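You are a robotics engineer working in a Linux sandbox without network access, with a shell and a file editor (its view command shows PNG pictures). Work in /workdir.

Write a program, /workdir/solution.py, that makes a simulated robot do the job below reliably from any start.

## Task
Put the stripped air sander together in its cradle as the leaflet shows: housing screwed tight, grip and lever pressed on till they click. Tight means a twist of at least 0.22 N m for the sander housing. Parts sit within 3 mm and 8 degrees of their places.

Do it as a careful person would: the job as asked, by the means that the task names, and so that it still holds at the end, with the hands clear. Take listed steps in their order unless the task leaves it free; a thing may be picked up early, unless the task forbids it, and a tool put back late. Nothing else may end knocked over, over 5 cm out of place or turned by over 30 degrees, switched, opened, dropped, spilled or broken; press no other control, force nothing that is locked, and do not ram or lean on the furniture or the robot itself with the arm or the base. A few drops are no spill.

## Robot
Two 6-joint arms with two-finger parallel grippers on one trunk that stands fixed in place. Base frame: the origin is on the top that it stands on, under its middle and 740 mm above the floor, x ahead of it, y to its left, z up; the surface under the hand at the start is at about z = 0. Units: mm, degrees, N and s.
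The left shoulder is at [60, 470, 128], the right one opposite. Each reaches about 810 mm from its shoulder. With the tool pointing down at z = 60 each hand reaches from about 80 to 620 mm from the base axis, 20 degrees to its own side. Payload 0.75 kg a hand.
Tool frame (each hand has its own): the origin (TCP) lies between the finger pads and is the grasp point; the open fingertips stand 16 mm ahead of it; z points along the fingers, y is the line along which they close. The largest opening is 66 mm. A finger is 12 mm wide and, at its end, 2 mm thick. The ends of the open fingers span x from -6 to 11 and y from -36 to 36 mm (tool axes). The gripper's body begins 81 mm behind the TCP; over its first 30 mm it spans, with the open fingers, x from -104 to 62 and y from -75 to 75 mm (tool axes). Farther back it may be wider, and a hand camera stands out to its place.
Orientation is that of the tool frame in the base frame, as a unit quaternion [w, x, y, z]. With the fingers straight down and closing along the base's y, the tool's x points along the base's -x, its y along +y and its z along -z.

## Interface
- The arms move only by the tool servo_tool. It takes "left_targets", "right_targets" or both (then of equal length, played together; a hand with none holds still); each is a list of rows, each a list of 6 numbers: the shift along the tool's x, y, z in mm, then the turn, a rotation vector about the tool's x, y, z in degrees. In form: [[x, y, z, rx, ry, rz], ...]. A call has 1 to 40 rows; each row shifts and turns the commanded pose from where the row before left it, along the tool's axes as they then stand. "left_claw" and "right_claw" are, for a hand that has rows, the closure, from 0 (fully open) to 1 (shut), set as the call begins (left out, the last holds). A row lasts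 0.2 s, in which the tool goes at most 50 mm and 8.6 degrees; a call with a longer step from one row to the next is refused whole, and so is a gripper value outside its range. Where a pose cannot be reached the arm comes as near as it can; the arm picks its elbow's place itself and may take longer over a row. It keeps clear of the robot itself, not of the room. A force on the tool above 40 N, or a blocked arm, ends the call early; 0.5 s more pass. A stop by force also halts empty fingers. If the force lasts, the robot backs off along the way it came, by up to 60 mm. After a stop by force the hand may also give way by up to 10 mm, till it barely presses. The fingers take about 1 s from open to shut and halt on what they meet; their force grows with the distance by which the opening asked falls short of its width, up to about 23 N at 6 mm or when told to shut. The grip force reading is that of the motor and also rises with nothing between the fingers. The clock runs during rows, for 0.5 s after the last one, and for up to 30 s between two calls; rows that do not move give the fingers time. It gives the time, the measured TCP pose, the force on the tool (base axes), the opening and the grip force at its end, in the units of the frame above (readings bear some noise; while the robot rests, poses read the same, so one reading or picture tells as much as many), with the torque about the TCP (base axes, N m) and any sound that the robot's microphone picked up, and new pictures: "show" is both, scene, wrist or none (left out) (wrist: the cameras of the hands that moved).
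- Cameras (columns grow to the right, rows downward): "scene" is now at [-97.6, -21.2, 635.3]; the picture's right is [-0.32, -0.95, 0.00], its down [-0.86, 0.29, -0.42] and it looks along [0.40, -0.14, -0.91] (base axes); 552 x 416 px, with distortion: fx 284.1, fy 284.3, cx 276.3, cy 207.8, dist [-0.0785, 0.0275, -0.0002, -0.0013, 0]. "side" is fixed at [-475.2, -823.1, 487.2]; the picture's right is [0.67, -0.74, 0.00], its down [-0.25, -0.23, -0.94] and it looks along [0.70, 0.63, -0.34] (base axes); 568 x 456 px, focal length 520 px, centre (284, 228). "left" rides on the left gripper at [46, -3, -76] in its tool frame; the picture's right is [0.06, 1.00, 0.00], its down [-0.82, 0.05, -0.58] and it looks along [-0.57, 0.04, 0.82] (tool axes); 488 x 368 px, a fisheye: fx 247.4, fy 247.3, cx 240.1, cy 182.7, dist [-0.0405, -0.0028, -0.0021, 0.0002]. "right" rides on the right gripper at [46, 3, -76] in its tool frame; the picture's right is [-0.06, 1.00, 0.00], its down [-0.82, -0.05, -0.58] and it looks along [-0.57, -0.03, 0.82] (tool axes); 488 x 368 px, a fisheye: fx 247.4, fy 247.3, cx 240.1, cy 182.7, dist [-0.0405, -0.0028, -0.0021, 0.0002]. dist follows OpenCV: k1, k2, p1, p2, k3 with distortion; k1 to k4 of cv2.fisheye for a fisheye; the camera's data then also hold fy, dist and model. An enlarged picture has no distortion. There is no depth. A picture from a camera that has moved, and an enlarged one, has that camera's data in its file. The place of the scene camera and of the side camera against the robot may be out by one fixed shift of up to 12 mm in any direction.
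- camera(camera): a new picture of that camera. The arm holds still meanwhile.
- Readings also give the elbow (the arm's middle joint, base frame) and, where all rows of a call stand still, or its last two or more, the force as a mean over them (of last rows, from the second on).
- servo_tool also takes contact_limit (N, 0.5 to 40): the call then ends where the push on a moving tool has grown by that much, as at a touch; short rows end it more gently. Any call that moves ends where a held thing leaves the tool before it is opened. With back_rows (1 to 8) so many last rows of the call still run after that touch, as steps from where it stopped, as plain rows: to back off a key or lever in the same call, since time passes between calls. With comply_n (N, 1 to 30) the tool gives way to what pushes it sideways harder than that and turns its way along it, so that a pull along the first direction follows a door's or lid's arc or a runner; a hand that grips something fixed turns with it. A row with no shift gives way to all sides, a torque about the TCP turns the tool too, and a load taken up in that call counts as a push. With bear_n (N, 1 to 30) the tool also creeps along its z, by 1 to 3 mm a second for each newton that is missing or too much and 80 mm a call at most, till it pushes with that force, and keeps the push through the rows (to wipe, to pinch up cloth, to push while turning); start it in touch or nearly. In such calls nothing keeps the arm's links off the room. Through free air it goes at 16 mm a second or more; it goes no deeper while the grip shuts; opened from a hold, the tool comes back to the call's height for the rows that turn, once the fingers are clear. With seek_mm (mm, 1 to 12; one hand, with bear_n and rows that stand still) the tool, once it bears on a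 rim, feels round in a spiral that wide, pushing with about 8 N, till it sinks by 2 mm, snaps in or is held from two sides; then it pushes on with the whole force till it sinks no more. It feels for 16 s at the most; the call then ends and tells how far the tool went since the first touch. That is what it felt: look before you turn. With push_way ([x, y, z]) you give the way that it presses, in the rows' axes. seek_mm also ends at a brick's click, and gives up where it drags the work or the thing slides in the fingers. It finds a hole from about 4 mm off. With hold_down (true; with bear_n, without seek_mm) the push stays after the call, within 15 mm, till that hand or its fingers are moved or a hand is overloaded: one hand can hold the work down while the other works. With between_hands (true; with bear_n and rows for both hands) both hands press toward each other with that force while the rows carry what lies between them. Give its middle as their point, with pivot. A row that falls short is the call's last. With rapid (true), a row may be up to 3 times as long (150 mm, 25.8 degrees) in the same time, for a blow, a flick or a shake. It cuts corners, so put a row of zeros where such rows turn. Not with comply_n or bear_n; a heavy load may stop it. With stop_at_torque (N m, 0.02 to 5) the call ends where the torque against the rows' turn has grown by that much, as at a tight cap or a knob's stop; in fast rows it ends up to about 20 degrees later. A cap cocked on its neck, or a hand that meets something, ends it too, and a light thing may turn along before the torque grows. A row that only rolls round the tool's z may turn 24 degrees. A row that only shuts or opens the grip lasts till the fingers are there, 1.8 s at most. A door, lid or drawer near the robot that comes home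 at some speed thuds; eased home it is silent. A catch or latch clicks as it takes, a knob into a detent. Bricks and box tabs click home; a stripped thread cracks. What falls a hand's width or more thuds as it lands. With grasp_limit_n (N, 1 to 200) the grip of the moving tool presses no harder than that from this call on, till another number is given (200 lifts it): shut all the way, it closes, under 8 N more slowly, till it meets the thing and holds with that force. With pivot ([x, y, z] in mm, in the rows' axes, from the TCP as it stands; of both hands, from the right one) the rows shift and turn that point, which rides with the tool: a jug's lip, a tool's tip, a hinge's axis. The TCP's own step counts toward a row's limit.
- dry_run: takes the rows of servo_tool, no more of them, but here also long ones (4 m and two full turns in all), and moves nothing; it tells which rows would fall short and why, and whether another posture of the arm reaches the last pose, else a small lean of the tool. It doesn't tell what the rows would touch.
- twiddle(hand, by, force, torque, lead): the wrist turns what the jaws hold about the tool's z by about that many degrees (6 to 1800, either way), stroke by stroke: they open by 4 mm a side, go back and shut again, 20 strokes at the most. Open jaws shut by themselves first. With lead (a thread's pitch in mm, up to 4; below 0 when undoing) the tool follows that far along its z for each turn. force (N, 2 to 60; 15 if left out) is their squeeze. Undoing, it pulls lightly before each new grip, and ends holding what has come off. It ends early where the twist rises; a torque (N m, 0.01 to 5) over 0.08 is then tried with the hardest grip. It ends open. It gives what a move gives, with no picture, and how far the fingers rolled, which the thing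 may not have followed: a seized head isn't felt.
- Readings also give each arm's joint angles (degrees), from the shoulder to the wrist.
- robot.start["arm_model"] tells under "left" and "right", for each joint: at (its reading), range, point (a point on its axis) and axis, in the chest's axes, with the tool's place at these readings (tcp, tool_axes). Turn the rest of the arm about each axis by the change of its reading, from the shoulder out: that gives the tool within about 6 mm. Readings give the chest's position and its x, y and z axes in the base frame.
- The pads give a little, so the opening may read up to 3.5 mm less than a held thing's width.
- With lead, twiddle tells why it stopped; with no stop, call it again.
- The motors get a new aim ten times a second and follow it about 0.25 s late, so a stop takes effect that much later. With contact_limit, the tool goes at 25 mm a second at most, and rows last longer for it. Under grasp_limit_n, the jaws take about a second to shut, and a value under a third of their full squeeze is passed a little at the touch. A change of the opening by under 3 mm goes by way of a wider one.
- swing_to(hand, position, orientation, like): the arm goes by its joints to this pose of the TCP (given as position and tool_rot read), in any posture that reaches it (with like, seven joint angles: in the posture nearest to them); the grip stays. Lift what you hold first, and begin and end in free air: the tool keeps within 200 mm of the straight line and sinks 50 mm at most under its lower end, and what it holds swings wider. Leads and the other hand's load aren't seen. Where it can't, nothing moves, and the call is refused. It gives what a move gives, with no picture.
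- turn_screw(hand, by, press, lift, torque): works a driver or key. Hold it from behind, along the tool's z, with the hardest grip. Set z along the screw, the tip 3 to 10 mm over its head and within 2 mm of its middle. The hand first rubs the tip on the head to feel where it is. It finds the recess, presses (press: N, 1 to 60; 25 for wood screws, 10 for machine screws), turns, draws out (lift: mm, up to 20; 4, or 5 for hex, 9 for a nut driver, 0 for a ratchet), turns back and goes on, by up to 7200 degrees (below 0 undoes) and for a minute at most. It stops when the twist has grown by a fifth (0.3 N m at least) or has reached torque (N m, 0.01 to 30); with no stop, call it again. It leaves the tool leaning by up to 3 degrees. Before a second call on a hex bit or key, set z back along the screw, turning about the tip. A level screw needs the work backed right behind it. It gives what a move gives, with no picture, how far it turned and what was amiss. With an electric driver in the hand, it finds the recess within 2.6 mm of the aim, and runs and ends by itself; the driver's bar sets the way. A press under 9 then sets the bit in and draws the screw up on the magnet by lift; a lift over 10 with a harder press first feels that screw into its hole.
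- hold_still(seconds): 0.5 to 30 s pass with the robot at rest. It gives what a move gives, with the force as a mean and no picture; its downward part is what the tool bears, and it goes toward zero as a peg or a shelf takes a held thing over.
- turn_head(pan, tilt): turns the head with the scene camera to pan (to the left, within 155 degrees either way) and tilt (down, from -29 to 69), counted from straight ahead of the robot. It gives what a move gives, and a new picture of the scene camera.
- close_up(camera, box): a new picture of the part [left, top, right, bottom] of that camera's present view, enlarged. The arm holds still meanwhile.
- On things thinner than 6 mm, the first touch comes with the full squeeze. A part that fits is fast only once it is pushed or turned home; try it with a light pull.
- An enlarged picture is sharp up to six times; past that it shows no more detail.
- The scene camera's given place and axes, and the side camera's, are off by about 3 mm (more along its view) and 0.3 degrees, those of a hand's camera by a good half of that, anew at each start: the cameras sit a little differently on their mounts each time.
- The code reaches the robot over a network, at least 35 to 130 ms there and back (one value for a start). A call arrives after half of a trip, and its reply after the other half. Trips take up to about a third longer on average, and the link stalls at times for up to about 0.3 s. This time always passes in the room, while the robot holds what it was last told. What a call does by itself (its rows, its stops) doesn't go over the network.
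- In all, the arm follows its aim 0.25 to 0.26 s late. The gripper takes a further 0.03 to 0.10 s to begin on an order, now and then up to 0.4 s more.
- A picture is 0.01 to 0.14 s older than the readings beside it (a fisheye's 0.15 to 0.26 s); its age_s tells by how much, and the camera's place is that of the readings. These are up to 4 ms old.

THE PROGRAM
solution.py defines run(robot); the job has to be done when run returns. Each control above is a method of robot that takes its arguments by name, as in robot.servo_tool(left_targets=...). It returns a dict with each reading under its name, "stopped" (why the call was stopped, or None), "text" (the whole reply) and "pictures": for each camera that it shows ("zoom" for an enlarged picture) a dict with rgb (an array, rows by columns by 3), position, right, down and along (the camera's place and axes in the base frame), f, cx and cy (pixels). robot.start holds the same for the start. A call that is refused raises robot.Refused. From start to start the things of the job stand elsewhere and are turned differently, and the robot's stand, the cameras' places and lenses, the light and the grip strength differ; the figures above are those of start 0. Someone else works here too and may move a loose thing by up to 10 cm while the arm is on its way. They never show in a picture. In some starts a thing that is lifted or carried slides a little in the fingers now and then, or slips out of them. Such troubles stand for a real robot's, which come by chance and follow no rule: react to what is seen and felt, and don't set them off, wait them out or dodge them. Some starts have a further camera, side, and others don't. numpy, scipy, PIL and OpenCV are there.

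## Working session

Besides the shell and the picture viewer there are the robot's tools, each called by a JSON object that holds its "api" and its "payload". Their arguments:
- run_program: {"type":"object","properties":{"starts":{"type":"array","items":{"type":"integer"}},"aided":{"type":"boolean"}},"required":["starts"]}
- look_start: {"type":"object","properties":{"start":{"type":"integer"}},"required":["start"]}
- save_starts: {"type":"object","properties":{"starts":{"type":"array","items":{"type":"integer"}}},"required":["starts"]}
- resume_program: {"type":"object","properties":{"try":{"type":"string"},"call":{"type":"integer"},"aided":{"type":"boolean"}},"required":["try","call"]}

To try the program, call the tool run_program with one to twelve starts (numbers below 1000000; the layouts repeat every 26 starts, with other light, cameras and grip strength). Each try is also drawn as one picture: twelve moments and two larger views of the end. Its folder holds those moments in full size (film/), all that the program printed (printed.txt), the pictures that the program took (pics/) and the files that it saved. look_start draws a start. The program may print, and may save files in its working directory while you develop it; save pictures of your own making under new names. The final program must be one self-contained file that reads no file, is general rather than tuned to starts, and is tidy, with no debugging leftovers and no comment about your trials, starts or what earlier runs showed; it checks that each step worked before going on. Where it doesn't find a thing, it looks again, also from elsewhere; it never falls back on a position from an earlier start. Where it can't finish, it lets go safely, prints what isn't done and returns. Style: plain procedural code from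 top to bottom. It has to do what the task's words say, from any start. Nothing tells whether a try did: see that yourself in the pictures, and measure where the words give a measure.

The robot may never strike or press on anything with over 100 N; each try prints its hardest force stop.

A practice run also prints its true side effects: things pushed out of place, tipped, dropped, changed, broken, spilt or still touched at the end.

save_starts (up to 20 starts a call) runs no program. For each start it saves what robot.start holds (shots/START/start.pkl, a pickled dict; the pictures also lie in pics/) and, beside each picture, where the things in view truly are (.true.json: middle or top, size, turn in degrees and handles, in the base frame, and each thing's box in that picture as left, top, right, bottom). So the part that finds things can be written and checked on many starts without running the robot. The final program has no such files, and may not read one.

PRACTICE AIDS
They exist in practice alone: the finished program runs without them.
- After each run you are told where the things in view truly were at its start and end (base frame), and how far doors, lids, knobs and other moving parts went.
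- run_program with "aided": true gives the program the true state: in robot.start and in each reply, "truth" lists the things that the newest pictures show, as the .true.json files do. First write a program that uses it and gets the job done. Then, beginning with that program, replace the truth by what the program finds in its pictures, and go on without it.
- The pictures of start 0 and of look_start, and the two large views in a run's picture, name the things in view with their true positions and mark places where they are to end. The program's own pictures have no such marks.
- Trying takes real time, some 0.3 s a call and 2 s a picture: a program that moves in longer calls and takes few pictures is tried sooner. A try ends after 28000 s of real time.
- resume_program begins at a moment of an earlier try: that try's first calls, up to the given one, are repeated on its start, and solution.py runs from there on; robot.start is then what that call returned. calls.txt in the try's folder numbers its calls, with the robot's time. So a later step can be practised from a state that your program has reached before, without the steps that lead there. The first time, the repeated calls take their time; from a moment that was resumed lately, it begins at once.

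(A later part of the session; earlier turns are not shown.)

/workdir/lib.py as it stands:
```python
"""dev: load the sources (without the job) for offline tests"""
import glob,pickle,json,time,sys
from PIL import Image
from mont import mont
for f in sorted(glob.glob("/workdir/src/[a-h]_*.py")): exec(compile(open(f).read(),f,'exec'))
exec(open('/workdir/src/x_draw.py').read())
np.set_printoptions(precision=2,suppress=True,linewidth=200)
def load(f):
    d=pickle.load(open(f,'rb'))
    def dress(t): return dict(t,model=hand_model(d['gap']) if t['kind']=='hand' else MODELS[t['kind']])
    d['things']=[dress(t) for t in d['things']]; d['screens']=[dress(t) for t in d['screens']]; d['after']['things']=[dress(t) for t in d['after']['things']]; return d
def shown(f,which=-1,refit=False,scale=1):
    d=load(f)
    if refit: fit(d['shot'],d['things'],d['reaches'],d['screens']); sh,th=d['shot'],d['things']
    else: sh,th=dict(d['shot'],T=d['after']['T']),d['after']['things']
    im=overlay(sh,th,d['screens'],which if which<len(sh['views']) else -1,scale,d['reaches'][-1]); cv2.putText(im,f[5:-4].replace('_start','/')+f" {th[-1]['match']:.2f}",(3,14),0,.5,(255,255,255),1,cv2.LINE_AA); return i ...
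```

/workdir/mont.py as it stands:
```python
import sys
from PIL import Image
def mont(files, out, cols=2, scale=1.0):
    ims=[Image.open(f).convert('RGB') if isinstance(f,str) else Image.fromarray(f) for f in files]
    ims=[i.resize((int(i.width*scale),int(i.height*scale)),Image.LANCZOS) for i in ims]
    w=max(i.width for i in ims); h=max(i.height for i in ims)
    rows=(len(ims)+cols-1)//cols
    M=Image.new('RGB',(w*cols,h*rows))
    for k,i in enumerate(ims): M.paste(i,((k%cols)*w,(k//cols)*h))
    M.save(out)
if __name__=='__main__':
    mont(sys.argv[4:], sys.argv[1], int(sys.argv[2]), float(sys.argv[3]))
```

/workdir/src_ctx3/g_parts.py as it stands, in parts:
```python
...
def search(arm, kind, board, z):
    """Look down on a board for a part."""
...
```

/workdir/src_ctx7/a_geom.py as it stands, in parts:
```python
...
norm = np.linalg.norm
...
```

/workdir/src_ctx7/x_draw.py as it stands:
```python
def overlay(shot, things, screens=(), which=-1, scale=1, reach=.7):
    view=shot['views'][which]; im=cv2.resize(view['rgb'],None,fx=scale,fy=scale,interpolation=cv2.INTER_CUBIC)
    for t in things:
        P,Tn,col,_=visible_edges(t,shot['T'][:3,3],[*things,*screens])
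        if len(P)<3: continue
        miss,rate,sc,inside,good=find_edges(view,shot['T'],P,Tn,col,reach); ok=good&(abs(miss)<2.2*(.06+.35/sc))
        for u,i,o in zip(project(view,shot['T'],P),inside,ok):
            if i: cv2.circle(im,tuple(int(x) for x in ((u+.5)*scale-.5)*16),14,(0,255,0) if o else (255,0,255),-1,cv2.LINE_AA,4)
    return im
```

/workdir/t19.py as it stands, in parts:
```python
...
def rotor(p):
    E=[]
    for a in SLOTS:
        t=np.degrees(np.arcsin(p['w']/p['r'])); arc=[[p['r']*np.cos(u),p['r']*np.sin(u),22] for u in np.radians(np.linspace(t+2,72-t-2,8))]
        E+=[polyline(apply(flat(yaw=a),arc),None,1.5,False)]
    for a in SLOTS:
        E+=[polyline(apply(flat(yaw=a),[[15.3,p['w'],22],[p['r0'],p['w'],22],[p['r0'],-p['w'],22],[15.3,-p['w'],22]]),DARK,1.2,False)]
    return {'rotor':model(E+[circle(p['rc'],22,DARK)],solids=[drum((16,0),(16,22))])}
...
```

{"api": "run_program", "payload": {"starts": [37,81,88]}}

```text
start 37: the program ran to its end; ended at 955 s after 672 calls; force stops 0; side effects: none; picture: runs/038_start37/film.png
truly, at the start (base frame, mm): ball bearing middle [270.0, 85.0, 22.0], turned -98.0 degrees; ball bearing middle [281.0, 164.0, 22.0], turned -98.0 degrees; bronze end plate middle [292.0, 243.0, 23.0], turned -68.0 degrees; motor cylinder middle [360.0, 153.0, 29.0], turned -73.0 degrees; slotted rotor middle [350.0, 74.0, 29.0], turned -88.0 degrees; bronze end plate middle [371.0, 233.0, 23.0], turned -138.0 degrees; rotor vane middle [174.0, -250.0, 21.0], turned -127.0 degrees; rotor vane middle [155.0, -276.0, 21.0], turned -127.0 degrees; rotor vane middle [135.0, -302.0, 21.0], turned -127.0 degrees; rotor vane middle [116.0, -327.0, 21.0], turned -127.0 degrees; rotor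 vane middle [97.0, -353.0, 21.0], turned -127.0 degrees; sander housing middle [360.0, -258.0, 32.0], turned -101.0 degrees; palm grip middle [396.0, -480.0, 24.0], turned -88.0 degrees; paddle lever middle [329.0, -482.0, 36.0], turned -88.0 degrees; motor parts board middle [321.0, 159.0, 9.0], turned -98.0 degrees; vane holder middle [135.0, -302.0, 9.0], turned -127.0 degrees
truly, at the end (base frame, mm): ball bearing middle [269.0, -101.0, 88.0], turned -107.0 degrees; ball bearing middle [269.0, -101.0, 48.0], turned -114.0 degrees; bronze end plate middle [269.0, -101.0, 53.0], turned -91.0 degrees; motor cylinder middle [269.0, -101.0, 68.0], turned -89.0 degrees; slotted rotor middle [270.0, -101.0, 68.0], turned -92.0 degrees; bronze end plate middle [269.0, -101.0, 84.0], turned -90.0 degrees; sander housing middle [268.0, -129.0, 72.0], turned -92.0 degrees; palm grip middle [269.0, -101.0, 108.0], turned -59.0 degrees; paddle lever middle [268.0, -121.0, 100.0], turned -92.0 degrees; lever rest middle [365.0, -481.0, 28.0], turned -88.0 degrees; leaflet middle [583.0, -387.0, 133.0], turned -85.0 degrees; vane holder middle [153.0, -283.0, 9.0], turned -127.0 degrees; motor parts board middle [321.0, 159.0, 9.0], turned -98.0 degrees
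The sander is assembled.

start 81: the program ran to its end; ended at 934 s after 666 calls; force stops 0; side effects: none; picture: runs/038_start81/film.png
truly, at the start (base frame, mm): ball bearing middle [243.0, 112.0, 22.0], turned -96.0 degrees; ball bearing middle [252.0, 192.0, 22.0], turned -96.0 degrees; bronze end plate middle [260.0, 271.0, 23.0], turned -66.0 degrees; motor cylinder middle [331.0, 183.0, 29.0], turned -71.0 degrees; slotted rotor middle [323.0, 104.0, 29.0], turned -86.0 degrees; bronze end plate middle [340.0, 263.0, 23.0], turned -136.0 degrees; rotor vane middle [150.0, -73.0, 21.0], turned -119.0 degrees; rotor vane middle [134.0, -101.0, 21.0], turned -119.0 degrees; rotor vane middle [119.0, -129.0, 21.0], turned -119.0 degrees; rotor vane middle [103.0, -157.0, 21.0], turned -119.0 degrees; rotor vane middle [87.0, -185.0, 21.0], turned -119.0 degrees; sander housing middle [329.0, -291.0, 32.0], turned -94.0 degrees; palm grip middle [303.0, -441.0, 24.0], turned -70.0 degrees; paddle lever middle [239.0, -464.0, 36.0], turned -70.0 degrees; sander foot middle [270.0, -38.0, 47.0], turned -90.0 degrees; motor parts board middle [292.0, 188.0, 9.0], turned -96.0 degrees
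truly, at the end (base frame, mm): ball bearing middle [269.0, -51.0, 48.0], turned -103.0 degrees; ball bearing middle [269.0, -51.0, 88.0], turned -109.0 degrees; bronze end plate middle [269.0, -51.0, 53.0], turned -91.0 degrees; motor cylinder middle [268.0, -51.0, 68.0], turned -86.0 degrees; slotted rotor middle [269.0, -51.0, 68.0], turned -88.0 degrees; bronze end plate middle [269.0, -51.0, 84.0], turned -90.0 degrees; sander housing middle [269.0, -79.0, 72.0], turned -90.0 degrees; palm grip middle [269.0, -51.0, 108.0], turned -57.0 degrees; paddle lever middle [269.0, -71.0, 100.0], turned -89.0 degrees; lever rest middle [274.0, -452.0, 28.0], turned -69.0 degrees; leaflet middle [539.0, -390.0, 133.0], turned -87.0 degrees; motor parts board middle [292.0, 188.0, 9.0], turned -96.0 degrees
The sander is assembled.

start 88: the program ran to its end; ended at 940 s after 670 calls; force stops 0; side effects: none; picture: runs/038_start88/film.png
truly, at the start (base frame, mm): ball bearing middle [185.0, 159.0, 22.0], turned -108.0 degrees; ball bearing middle [209.0, 235.0, 22.0], turned -108.0 degrees; bronze end plate middle [234.0, 311.0, 23.0], turned -78.0 degrees; motor cylinder middle [285.0, 210.0, 29.0], turned -83.0 degrees; slotted rotor middle [261.0, 134.0, 29.0], turned -98.0 degrees; bronze end plate middle [310.0, 286.0, 23.0], turned -148.0 degrees; rotor vane middle [166.0, -128.0, 21.0], turned -91.0 degrees; rotor vane middle [166.0, -160.0, 21.0], turned -91.0 degrees; rotor vane middle [165.0, -192.0, 21.0], turned -91.0 degrees; rotor vane middle [165.0, -224.0, 21.0], turned -91.0 degrees; rotor vane middle [164.0, -256.0, 21.0], turned -91.0 degrees; sander housing middle [375.0, -270.0, 32.0], turned -81.0 degrees;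 palm grip middle [385.0, -433.0, 24.0], turned -80.0 degrees; paddle lever middle [318.0, -444.0, 36.0], turned -80.0 degrees; leaflet middle [558.0, -441.0, 133.0], turned -85.0 degrees; sander foot middle [270.0, -38.0, 47.0], turned -90.0 degrees
truly, at the end (base frame, mm): ball bearing middle [269.0, -51.0, 88.0], turned -108.0 degrees; ball bearing middle [269.0, -51.0, 48.0], turned -119.0 degrees; bronze end plate middle [269.0, -51.0, 53.0], turned -91.0 degrees; motor cylinder middle [269.0, -51.0, 68.0], turned -91.0 degrees; slotted rotor middle [270.0, -51.0, 68.0], turned -91.0 degrees; bronze end plate middle [269.0, -51.0, 84.0], turned -91.0 degrees; rotor vane middle [276.0, -60.0, 68.0], turned 128.0 degrees; sander housing middle [268.0, -79.0, 72.0], turned -93.0 degrees; palm grip middle [269.0, -51.0, 108.0], turned -57.0 degrees; paddle lever middle [268.0, -71.0, 100.0], turned -93.0 degrees; lever rest middle [355.0, -439.0, 28.0], turned -80.0 degrees; leaflet middle [558.0, -441.0, 133.0], turned -85.0 degrees; motor parts board middle [247.0, 222.0, 9.0], turned -108.0 degrees; vane holder middle [165.0, -194.0, 9.0], turned -91.0 degrees
The sander is assembled.
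```

```bash
cd /workdir; cat t35.py; python3 t35.py 2>&1 | cut -c1-200 | tail -50; grep -l "left the tool" runs/*/printed.txt
```

```text
# in-hand shift at the first check after each grasp (tool-frame), all runs
from lib import *
import re
for d in sorted(glob.glob('runs/03[4-7]_start*')):
    L=open(d+'/printed.txt').read().split('\n'); out=[]; n=0; last=None; fits=[]
    for l in L:
        if 'take_hold c' in l: last='grasp'; fits=[]
        m=re.search(r'\[(f\d+_(\w+)) c',l)
        if m and m[2] not in('foot',) and 'cradle' not in l: fits.append(m[1])
        if 'check_held c' in l and last=='grasp' and fits:
            ds=[load(f'{d}/{f}.pkl') for f in fits]; a=ds[0]['things'][0]['T']; b=max((x['after']['things'][0] for x in ds),key=lambda t:t['match'])
            e=between(a,b['T']); n+=1; last=None
            if e[2]<-1.7 or norm(e[3:5])>3.5: out.append(f"{fits[0]} m{b['match']:.2f} dz{e[2]:.1f} tilt{norm(e[3:5]):.0f}")
    print(d[5:],n,'; '.join(out))
034_start0 14 
034_start1 10 f092_vane m0.88 dz0.6 tilt12
034_start10 17 f065_vane m0.75 dz0.4 tilt11; f187_vane m0.73 dz-4.8 tilt11; f252_upperplate m0.94 dz-0.3 tilt11
034_start11 14 
034_start12 14 
034_start2 14 f166_housing m0.85 dz0.6 tilt5
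034_start3 14 f094_upperplate m0.92 dz-3.9 tilt1
034_start5 12 f065_vane m0.97 dz0.4 tilt13; f109_vane m0.76 dz5.5 tilt12; f372_vane m0.71 dz-4.8 tilt3; f441_vane m0.81 dz0.2 tilt12
034_start6 13 
034_start7 12 f069_vane m0.92 dz0.5 tilt13; f159_vane m0.61 dz4.1 tilt12; f323_vane m0.75 dz0.2 tilt12
034_start8 15 
034_start9 14 f086_vane m0.90 dz0.6 tilt11
035_start1 4 
036_start26 14 
036_start27 14 
036_start28 14 
036_start29 14 
036_start30 14 
036_start31 14 
036_start32 14 f087_housing m0.80 dz0.0 tilt5
036_start33 14 
036_start34 14 
036_start35 14 
036_start36 14 
036_start37 19 f224_lever m0.71 dz-3.4 tilt2; f267_lever m0.78 dz-1.1 tilt4; f306_lever m0.69 dz-4.0 tilt1; f352_lever m0.63 dz-2.6 tilt9
037_start52 5 
037_start53 3 
037_start54 7 
037_start55 7 f437_grip m0.74 dz-0.5 tilt4
037_start56 4 f349_housing m0.86 dz0.2 tilt4
037_start57 4 
037_start58 5 f029_bearing m0.98 dz-2.9 tilt1
037_start59 7 
037_start60 8 
037_start61 5 
037_start62 10 
037_start63 4 
runs/034_start2/printed.txt
runs/034_start6/printed.txt
runs/036_start35/printed.txt
runs/037_start53/printed.txt
```

```bash
cd /workdir && for d in runs/034_* runs/036_*; do echo $d $(tail -1 $d/printed.txt | cut -c1-260); done; ls runs/036_start35 | head -20; cat lib.py sh.py ed.py p.sh; nproc
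```

```text
runs/034_start0 real 1566 |
runs/034_start1 real 1287 | vane 3 c372: the vane does not go in | vane 3 c432: the vane does not sit right | vane 5 c511: cannot find a vane | vane 5 c519: cannot find a vane | vane 5 c527: cannot find a vane | vane 5 c535: cannot find a vane | vane 5 c543: cannot find a van
runs/034_start10 real 2981 | vane 3 c337: the vane does not go in | vane 3 c429: the vane does not go in | vane 3 c485: the vane does not sit right | upper plate c596: the upper plate does not sit right | upper plate c681: the upper plate does not go in | upper plate c768: the
runs/034_start11 real 1669 | vane 4 c329: the vane is no longer where it was | vane 4 c340: the vane is no longer where it was | vane 4 c351: the vane is no longer where it was | vane 4 c362: the vane is no longer where it was | vane 5 c412: the fingers have missed the vane
runs/034_start12 real 1530 |
runs/034_start2 real 1537 | upper plate c379: the upper plate has slipped out of the fingers
runs/034_start3 real 1594 |
runs/034_start5 real 2205 | vane 3 c346: the vane does not go in | vane 3 c440: the vane does not go in | vane 3 c538: the vane does not go in | vane 3 c622: the vane does not go in | vane 3 c675: the vane does not sit right | vane 3 c754: the vane does not go in
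runs/034_start6 real 2057 | lever c713: the lever has slipped out of the fingers | lever c751: cannot find the lever | lever c789: cannot find the lever | lever c804: the lever is no longer where it was | lever c842: cannot find the lever | lever c857: the lever is no longer
runs/034_start7 real 2349 | vane 3 c377: the vane does not go in | vane 3 c468: the vane does not go in | vane 3 c548: the vane does not go in | vane 3 c636: the vane does not go in | vane 3 c726: the vane does not go in | vane 3 c834: the vane does not go in
runs/034_start8 real 1913 | rotor c263: the rotor does not go in | vane 1 c363: the vane does not sit right | vane 1 c385: the fingers have missed the vane
runs/034_start9 real 1619 |
runs/036_start26 real 1620 |
runs/036_start27 real 1575 |
runs/036_start28 real 1518 |
runs/036_start29 real 1479 |
runs/036_start30 real 1606 |
runs/036_start31 real 1637 |
runs/036_start32 real 1572 |
runs/036_start33 real 1444 |
runs/036_start34 real 1546 |
runs/036_start35 real 1728 | upper bearing c494: the bearing has slipped out of the fingers
runs/036_start36 real 1518 |
runs/036_start37 real 3255 | lever c746: the lever does not go in | lever c845: the lever does not go in | lever c955: the lever does not go in | lever c1069: the lever does not go in | lever c1182: the lever does not go in | lever c1296: the lever does not go in
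calls.txt
f001_cradle.pkl
f002_tray.pkl
f003_holder.pkl
f004_rest.pkl
f005_hand.pkl
f006_rest.pkl
f007_holder.pkl
f008_foot.pkl
f009_foot.pkl
f010_foot.pkl
f011_hand.pkl
f012_tray.pkl
f013_foot.pkl
f014_foot.pkl
f015_tray.pkl
f016_bearing.pkl
f017_bearing.pkl
f018_foot.pkl
f019_bearing.pkl
"""dev: load the sources (without the job) for offline tests"""
import glob,pickle,json,time,sys
from PIL import Image
from mont import mont
for f in sorted(glob.glob("/workdir/src/[a-h]_*.py")): exec(compile(open(f).read(),f,'exec'))
exec(open('/workdir/src/x_draw.py').read())
np.set_printoptions(precision=2,suppress=True,linewidth=200)
def load(f):
    d=pickle.load(open(f,'rb'))
    def dress(t): return dict(t,model=hand_model(d['gap']) if t['kind']=='hand' else MODELS[t['kind']])
    d['things']=[dress(t) for t in d['things']]; d['screens']=[dress(t) for t in d['screens']]; d['after']['things']=[dress(t) for t in d['after']['things']]; return d
def shown(f,which=-1,refit=False,scale=1):
    d=load(f)
    if refit: fit(d['shot'],d['things'],d['reaches'],d['screens']); sh,th=d['shot'],d['things']
    else: sh,th=dict(d['shot'],T=d['after']['T']),d['after']['things']
    im=overlay(sh,th,d['screens'],which if which<len(sh['views']) else -1,scale,d['reaches'][-1]); cv2.putText(im,f[5:-4].replace('_start','/')+f" {th[-1]['match']:.2f}",(3,14),0,.5,(255,255,255),1,cv2.LINE_AA); return im
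"""python3 sh.py cols scale which files... -> tmp/a.png"""
from lib import *
a=sys.argv[1:]; refit='refit' in a; mont([shown(f,int(a[2]),refit) for f in a[3:] if f!='refit'],'tmp/a.png',int(a[0]),float(a[1]))
def sub(f,a,b):
    f='/workdir/src/'+f; s=open(f).read(); assert s.count(a)==1,(f,a,s.count(a)); open(f,'w').write(s.replace(a,b))
def redo(f,start,end,new):
    f='/workdir/src/'+f; s=open(f).read(); a=s.index(start); b=s.index(end,a+1) if end else len(s); open(f,'w').write(s[:a]+new+s[b:])
#!/bin/bash
# p.sh run start [from-step] : compact print
grep -v '^$\|^~~' runs/$1_start$2/printed.txt | sed -n "/== step ${3:-0} /,\$p" | cut -c1-${4:-230}
2
```

```bash
cd /workdir && cat mont.py src/x_draw.py && python3 - <<'E'
from mont import mont
import cv2, numpy as np
from PIL import Image
L=[(52,12),(55,12),(55,3),(56,3),(57,3),(54,15),(55,15),(52,13),(53,13),(56,13),(57,13),(58,13),(60,13),(61,13),(55,17),(52,2),(53,11),(57,4),(58,7),(58,8)]
ims=[]
for s,k in L:
    im=np.array(Image.open(f'runs/037_start{s}/drop_{k}.png').convert('RGB').resize((300,300))); cv2.putText(im,f'{s} k{k}',(3,14),0,.5,(255,255,255),1,cv2.LINE_AA); ims.append(im)
mont(ims,'tmp/a.png',5,1)
E
```

```text
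import sys
from PIL import Image
def mont(files, out, cols=2, scale=1.0):
    ims=[Image.open(f).convert('RGB') if isinstance(f,str) else Image.fromarray(f) for f in files]
    ims=[i.resize((int(i.width*scale),int(i.height*scale)),Image.LANCZOS) for i in ims]
    w=max(i.width for i in ims); h=max(i.height for i in ims)
    rows=(len(ims)+cols-1)//cols
    M=Image.new('RGB',(w*cols,h*rows))
    for k,i in enumerate(ims): M.paste(i,((k%cols)*w,(k//cols)*h))
    M.save(out)
if __name__=='__main__':
    mont(sys.argv[4:], sys.argv[1], int(sys.argv[2]), float(sys.argv[3]))
def overlay(shot, things, screens=(), which=-1, scale=1, reach=.7):
    view=shot['views'][which]; im=cv2.resize(view['rgb'],None,fx=scale,fy=scale,interpolation=cv2.INTER_CUBIC)
    for t in things:
        P,Tn,col,_=visible_edges(t,shot['T'][:3,3],[*things,*screens])
        if len(P)<3: continue
        miss,rate,sc,inside,good=find_edges(view,shot['T'],P,Tn,col,reach); ok=good&(abs(miss)<2.2*(.06+.35/sc))
        for u,i,o in zip(project(view,shot['T'],P),inside,ok):
            if i: cv2.circle(im,tuple(int(x) for x in ((u+.5)*scale-.5)*16),14,(0,255,0) if o else (255,0,255),-1,cv2.LINE_AA,4)
    return im
```

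View /workdir/tmp/a.png

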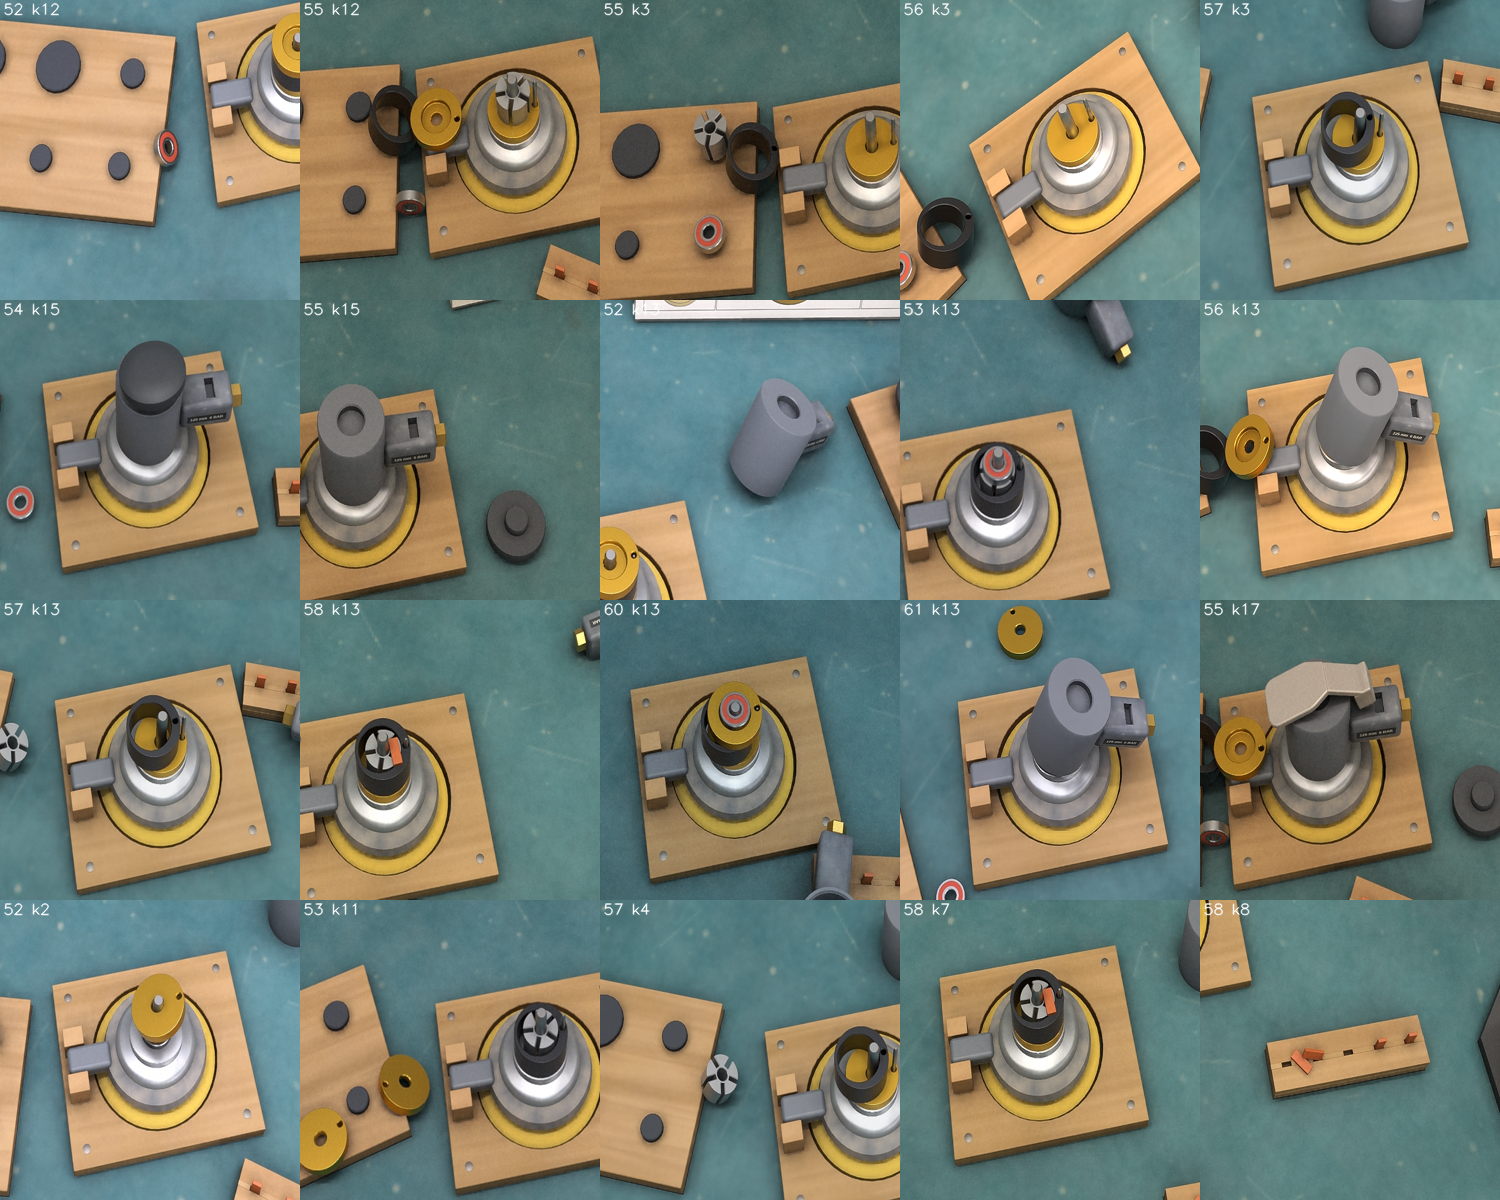

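```bash
cd /workdir && grep -n -i "cylinder\|DROP" runs/037_start54/printed.txt | grep -v "\[f" | cut -c1-260 | head -12; ls runs/037_start55/pics | wc -l; ls runs/037_start55/pics | sed -n 1,12p; cat t34.py; grep DROPPED runs/037_start55/printed.txt | head -1 | cut -c1-600; cat runs/037_start55/pics/$(ls runs/037_start55/pics | grep zoom | grep json | head -1)
```

```text
26:lower bearing: Mishap('DROP bearing')
27:DROPPED 1 bearing row 16 from [252.  38. 105.] [{'centre': [251.0, 28.0, 4.0], 'size': [28.0, 28.0, 8.0], 'yaw': -101.0, 'tilt': 0, 'foot_top_z': [0.0, 8.0]}, {'centre': [258.0, 180.0, 22.0], 'size': [28.0, 28.0, 8.0], 'yaw': -101.0, 'tilt': 0, 'foot_top_z'
60:lower plate: Mishap('DROP lower plate')
61:DROPPED 2 lower plate row 13 from [271. 246.  98.] [{'centre': [269.0, 244.0, 23.0], 'size': [50.0, 50.0, 9.0], 'yaw': -73.0, 'tilt': 180, 'foot_top_z': [18.0, 27.0]}, {'centre': [352.0, 243.0, 23.0], 'size': [50.0, 50.0, 9.0], 'yaw': -141.0, 'tilt': 0, 'fo
108:   inspect c218 ('cylinder', array([-0.43,  0.22, -0.06, -0.2 , -0.09,  0.09]), array([56.94,  0.09]))
109:OK cylinder 0
222:grip: Mishap('DROP grip')
223:DROPPED 15 grip row 34 from [ 256. -104.  128.] [{'centre': [265.0, -102.0, 118.0], 'size': [58.0, 58.0, 19.0], 'yaw': -55.0, 'tilt': 12, 'foot_top_z': [101.0, 134.0]}]
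346:lever: Mishap('DROP lever')
347:DROPPED 17 lever row 9 from [ 327. -462.   68.] [{'centre': [335.0, -460.0, 36.0], 'size': [88.0, 38.0, 48.0], 'yaw': -78.0, 'tilt': 0, 'foot_top_z': [13.0, 60.0]}]
746
000_left.json
000_left.png
000_right.json
000_right.png
000_scene.json
000_scene.png
000_side.json
000_side.png
003_scene.json
003_scene.png
004_zoom.json
004_zoom.png
import re,glob,sys,numpy as np
rows=[]
for d in sorted(glob.glob(f'runs/{sys.argv[1]}_start*')):
    s=d.split('start')[1]; L=open(d+'/printed.txt').read().split('\n')
    for i,l in enumerate(L):
        m=re.match(r'DROPPED (\d+) (.*) row (\d+) from \[(.*?)\] (\[.*\])',l)
        if not m: continue
        k=int(m[1]); at=np.array(m[4].split(),float); near=eval(m[5]); res=[]
        for x in L[i+2:]:
            if x.startswith('== step'): break
            if x.startswith('OK') or 'Mishap(' in x or 'Error' in x or 'Refused' in x: res.append(re.sub(r'.*Mishap\(','',x)[:45])
        near=[t for t in near if not (m[2]=='vane' and t['tilt']<3 and abs(t['centre'][2]-21)<1)]
        near.sort(key=lambda t:np.linalg.norm(np.array(t['centre'][:2])-at[:2]))
        rows.append((m[2].split()[-1],f"{s} k{k} row{m[3]} from{at.astype(int)} -> "+' ; '.join(f"{np.array(t['centre']).astype(int)} t{t['tilt']}" for t in near[:2 if m[2]!='vane' else 3])+'  '+' / '.join(res)))
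for a,b in sorted(rows): print(a,b)
DROPPED 3 cylinder row 17 from [299.  73. 102.] [{'centre': [299.0, 67.0, 24.0], 'size': [50.0, 50.0, 22.0], 'yaw': -82.0, 'tilt': 18, 'foot_top_z': [4.0, 43.0]}]
{"position": [-91.2, -12.1, 638.6], "right": [-0.1734, -0.9848, 0.0], "down": [-0.8705, 0.1533, -0.4678], "along": [0.4607, -0.0811, -0.8839], "f": 1014.7, "cx": 330.0, "cy": 239.3, "age_s": 0.054}
```

```bash
cd /workdir && sed -n 100,175p runs/037_start54/printed.txt | grep -v "\[f" | cut -c1-200; tail -1 runs/037_start54/printed.txt; grep -c . runs/037_start54/calls.txt
```

```text
   take_hold c194 49.3
   check_held c199 (array([ 4.58,  0.08, 22.18]), array([ 0.33,  0.12, -0.94]), 49.3)
   settle c202 True [-0.8  1.5 -0.6] [ 0.4 -0.9  1.8] [-0.6 -0.1  1.7] [ 0.3 -0.1  0. ]
   lower to 57.5 c212 True [-0.6 -0.4 30.3] [-0.1 -0.6 26.6] [-0.2 -0.3 23.4] [-0.2 -0.2 20. ] [-0.5 -0.3 16.2] [-0.2 -0.2 12.6] [-0.3 -0.2  9.1] [-0.5  0.   5.3] [-0.4  0.4  1.4] [-0.4  0.3  0.1] [ 0
   inspect c218 ('cylinder', array([-0.43,  0.22, -0.06, -0.2 , -0.09,  0.09]), array([56.94,  0.09]))
OK cylinder 0
== step 4 at call 218 t 280.8
   settle c225 True [-0.9  0.2  2.5] [0.1 0.3 0.6]
   lower to 34.7 c229 True [-0.7 -0.2 10.9] [-0.8 -0.7  3.3] [-1.2 -0.1  0.6] [-1.4 -0.1 -0.5] [0.  0.3 0.4] F [0.6, -1.1, 2.7]
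   take_hold c231 31.0
   check_held c236 (array([ 8.03,  0.18, 29.31]), array([ 0.33,  0.12, -0.94]), 31.0)
   settle c238 True [-1.   0.5  1. ] [ 0.6 -0.  -0. ] [ 0.6 -0.1  0.1]
   lower to 66.3 c245 False [ 0.3  0.5 27.6] [ 0.4 -0.1 26.3] [-0.2 -0.4 23.1] [-0.4  0.3 17.5] [-0.2 -0.2 16. ] [-0.2 -0.3 12.4] [-0.1 -0.3 12.1] [ 0.2 -0.2  0. ] F [1.9, -2.9, 8.9]
   wiggle c246 (3,)
   lower to 66.3 c247 False [ 0.1 -0.8 11.2] [-0.1 -0.3  0.1] F [1.1, -0.5, 10.1]
   wiggle c248 (5,)
   lower to 66.3 c248 True  F [1.7, -6.1, 2.0]
   inspect c254 ('rotor', None, None)
rotor: Mishap('the rotor does not sit right')
   inspect c263 ('rotor', None, None)
rotor: Mishap('cannot find the rotor')
real 1306 | 0ok0 | 1ok1 | 2ok1 | 3ok0 | 4FAIL | 5ok0 | 6FAIL | 7FAIL | 8FAIL | 9FAIL | 10FAIL | 13ok0 | 15FAIL | 16ok0 | 17ok1
563
```

View /workdir/runs/037_start54/film.png

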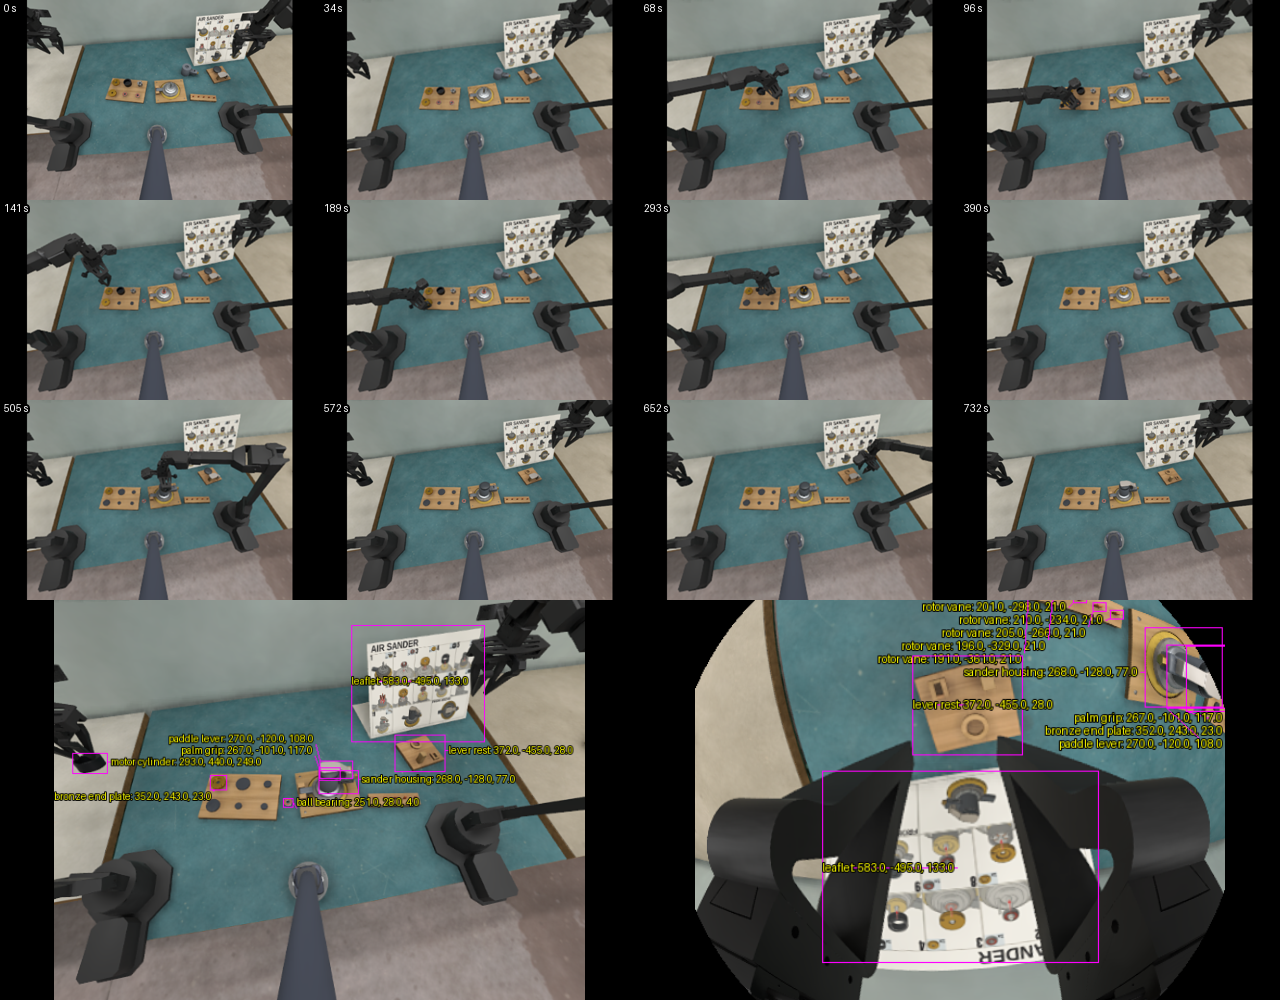

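```bash
cd /workdir && python3 - <<'E'
import glob,re,collections
C=collections.defaultdict(lambda:[0,0,0])
for d in sorted(glob.glob('runs/03[4-7]_start*')):
    k=None
    for l in open(d+'/printed.txt'):
        m=re.match(r'== step (\d+) ',l)
        if m: k=int(m[1]); C[k][0]+=1
        if 'wiggle c' in l: C[k][1 if '(3' in l else 2]+=1
print(dict(C))
E
grep -h -A1 "wiggle c" runs/036_*/printed.txt | grep "lower to 6[5-7]" | cut -c1-170 | head -20
cat > t36.py <<'E'
# collect look_down shots after drops
from lib import *
import re
CASES=[(55,3,'cylinder'),(56,3,'cylinder'),(57,3,'cylinder'),(59,3,'cylinder'),(57,4,'rotor'),(52,2,'lower plate'),(62,2,'lower plate'),(56,11,'upper plate'),(52,13,'housing'),(56,13,'housing'),(61,13,'housing'),(54,15,'grip'),(55,17,'lever'),(52,12,'bearing')]
def shots(s,k):
    d=f'runs/037_start{s}'; L=open(d+'/printed.txt').read().split('\n')
    i=[j for j,l in enumerate(L) if l.startswith(f'DROPPED {k} ')][0]
    m=re.match(r'DROPPED (\d+) (.*) row (\d+) from \[(.*?)\] (\[.*\])',L[i]); at=np.array(m[4].split(),float)
    t=min(eval(m[5]),key=lambda t:norm(np.array(t['centre'][:2])-at[:2]))
    calls=open(d+'/calls.txt').read().split('\n'); c0=int(re.search(r'call (\d+)',L[i+1])[1]); c1=[int(re.search(r'call (\d+)',l)[1]) for l in L[i+2:] if l.startswith('== step')]
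    return d,t,c0,c1[0] if c1 else 9999
if __name__=='__main__':
    d,t,c0,c1=shots(55,3); print(t,c0,c1); print('\n'.join(l[:150] for l in open(d+'/calls.txt').read().split('\n')[c0:c0+40]))
E
python3 t36.py
```

```text
{0: [36, 0, 0], 1: [36, 1, 1], 2: [36, 3, 3], 3: [36, 0, 0], 4: [36, 25, 24], 5: [31, 0, 0], 6: [32, 0, 0], 7: [32, 0, 0], 8: [32, 64, 59], 9: [30, 0, 0], 10: [30, 1, 1], 11: [26, 21, 21], 12: [25, 1, 1], 13: [32, 4, 4], 14: [20, 0, 0], 15: [32, 1, 0], 16: [32, 0, 0], 17: [32, 11, 10]}
   lower to 65.3 c193 False [-0.3 -0.7 11.9] [ 0.  -1.5 11.8] [-0.1 -0.2  0.3] F [0.5, -0.5, 12.2]
   lower to 65.3 c195 False [ 0.2 -1.8 11.6] [-0.7 -0.4  0.4] F [0.0, -0.4, 12.5]
   lower to 66.0 c196 False [-0.2 -0.5 11. ] [-0.1 -0.3  0.6] F [0.5, -0.6, 11.3]
   lower to 66.0 c198 False [-0.  -0.7 10.9] [-0.2 -0.4  0.7] F [-1.5, 4.6, 11.3]
{'centre': [299.0, 67.0, 24.0], 'size': [50.0, 50.0, 22.0], 'yaw': -82.0, 'tilt': 18, 'foot_top_z': [4.0, 43.0]} 234 310
235 303.2 s servo_tool
236 303.3 s camera
237 303.4 s close_up
238 303.4 s close_up
239 308.4 s servo_tool
240 308.5 s camera
241 308.6 s close_up
242 312.4 s servo_tool
243 312.5 s camera
244 312.6 s close_up
245 317.9 s servo_tool
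246 318.7 s swing_to
247 319.8 s turn_head
248 319.9 s close_up
249 321.0 s close_up
250 322.2 s close_up
251 323.4 s close_up
252 324.5 s close_up
253 325.7 s close_up
254 326.9 s close_up
255 328.0 s close_up
256 331.6 s servo_tool
257 331.6 s camera
258 331.7 s close_up
259 334.8 s servo_tool
260 334.9 s camera
261 334.9 s close_up
262 338.1 s servo_tool
263 338.1 s camera
264 338.2 s close_up
265 341.9 s servo_tool
266 342.0 s camera
267 342.0 s close_up
268 344.3 s servo_tool
269 345.5 s servo_tool
270 346.7 s servo_tool
271 350.0 s servo_tool
272 350.8 s swing_to
273 356.4 s servo_tool
274 356.4 s camera
```

```bash
cd /workdir && cat > t37.py <<'E'
import glob,re,sys,numpy as np
np.set_printoptions(precision=2,suppress=True,linewidth=200)
rows=[]
for d in sorted(sum((glob.glob(f'runs/{a}_start*') for a in sys.argv[1:]),[])):
    k=None; cyl=None; w=0; low=[]
    for l in open(d+'/printed.txt'):
        m=re.match(r'== step (\d+) ',l)
        if m: k=int(m[1])
        m=re.search(r"inspect c\d+ \('cylinder', array\(\[(.*?)\]",l)
        if m and k==3: cyl=np.array(m[1].split(','),float)
        if k==4 and 'wiggle' in l: w+=1
        if k==4 and re.search('lower to 6[4-7]',l): low.append(l)
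    if cyl is not None and low:
        pts=[np.array(x.split(),float) for x in re.findall(r'\[([-\d\. ]+)\]',low[0].split(' F ')[0])]
        at=min(pts[:-1],key=lambda p:abs(p[2]-12.5))
        a=np.radians(cyl[5]); c=np.array([-cyl[1],cyl[0]])-2.55*np.array([np.cos(a),np.sin(a)])
        rows.append((np.hypot(*c),f"{d[5:]:12s} bore {c} |{np.hypot(*c):.2f}| rotor(foot xy) {np.array([-at[1]-.7,at[0]])} tilt {pts[-1][:2]} wiggles {w}"))
for r in sorted(rows): print(r[1])
E
python3 t37.py 034 036 037
```

```text
036_start33  bore [-2.49  0.08] |2.49| rotor(foot xy) [-0.5 -0.1] tilt [ 0.2 -0.1] wiggles 0
034_start11  bore [-2.66 -0.36] |2.68| rotor(foot xy) [-1.2 -0.4] tilt [ 0.4 -0. ] wiggles 0
036_start30  bore [-2.71 -0.21] |2.72| rotor(foot xy) [ 0.1 -0.1] tilt [0.3 0.1] wiggles 2
037_start58  bore [-2.67  0.55] |2.73| rotor(foot xy) [-0.3 -0.5] tilt [ 0.2 -0. ] wiggles 0
036_start28  bore [-2.67 -0.58] |2.73| rotor(foot xy) [-0.7 -0.4] tilt [-0.2 -0.4] wiggles 0
034_start0   bore [-2.74 -0.17] |2.75| rotor(foot xy) [-1.  -0.2] tilt [ 0.1 -0.3] wiggles 0
037_start62  bore [-2.72  0.38] |2.75| rotor(foot xy) [-0.5 -0.2] tilt [-0.1 -0.4] wiggles 0
034_start2   bore [-2.66 -0.71] |2.75| rotor(foot xy) [-1.6 -0.5] tilt [ 0.2 -0. ] wiggles 0
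036_start35  bore [-2.68 -0.65] |2.76| rotor(foot xy) [-1.  -0.8] tilt [-0.  -0.3] wiggles 0
034_start7   bore [-2.76 -0.19] |2.77| rotor(foot xy) [-0.4 -0.1] tilt [-0.2 -0.4] wiggles 4
037_start54  bore [-2.77 -0.43] |2.80| rotor(foot xy) [-0.4 -0.2] tilt [ 0.2 -0.2] wiggles 2
036_start37  bore [-2.78 -0.43] |2.81| rotor(foot xy) [-0.6 -0.6] tilt [0.2 0. ] wiggles 0
034_start5   bore [-2.8  -0.31] |2.82| rotor(foot xy) [0.  0.2] tilt [ 0.1 -0.1] wiggles 1
034_start6   bore [-2.81 -0.3 ] |2.83| rotor(foot xy) [-1.4 -1. ] tilt [0.3 0. ] wiggles 0
036_start31  bore [-2.83 -0.11] |2.83| rotor(foot xy) [ 0.5 -0. ] tilt [-0.  -0.2] wiggles 2
036_start27  bore [-2.85 -0.08] |2.85| rotor(foot xy) [-0.6 -0.7] tilt [ 0.2 -0. ] wiggles 0
034_start8   bore [-2.85 -0.2 ] |2.86| rotor(foot xy) [-0.8 -0.9] tilt [-0.2 -0.2] wiggles 8
034_start3   bore [-2.84 -0.33] |2.86| rotor(foot xy) [-0.8 -0.6] tilt [-0.1 -0.4] wiggles 0
036_start26  bore [-2.88 -0.22] |2.89| rotor(foot xy) [-0.7 -0.2] tilt [0.1 0. ] wiggles 0
034_start9   bore [-2.9  -0.13] |2.90| rotor(foot xy) [-1.3 -0.5] tilt [ 0.4 -0.2] wiggles 0
036_start32  bore [-2.89 -0.34] |2.91| rotor(foot xy) [ 0.1 -0.1] tilt [0.3 0. ] wiggles 0
037_start52  bore [-2.89 -0.36] |2.91| rotor(foot xy) [-0.8 -0.4] tilt [ 0.1 -0.1] wiggles 0
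036_start36  bore [-2.93 -0.22] |2.94| rotor(foot xy) [-0.5 -0.3] tilt [-0.2 -0.4] wiggles 0
036_start29  bore [-2.89 -0.62] |2.95| rotor(foot xy) [-0.7 -0.6] tilt [ 0.2 -0.2] wiggles 0
036_start34  bore [-2.95 -0.18] |2.96| rotor(foot xy) [-0.6 -0.8] tilt [ 0.3 -0. ] wiggles 0
034_start10  bore [-2.96 -0.28] |2.97| rotor(foot xy) [-1.2 -0.3] tilt [ 0.1 -0.2] wiggles 0
034_start12  bore [-2.96 -0.42] |2.99| rotor(foot xy) [-1.  -0.4] tilt [ 0.3 -0.1] wiggles 0
034_start1   bore [-2.87  0.97] |3.03| rotor(foot xy) [-1.2 -0.5] tilt [0.3 0. ] wiggles 0
```

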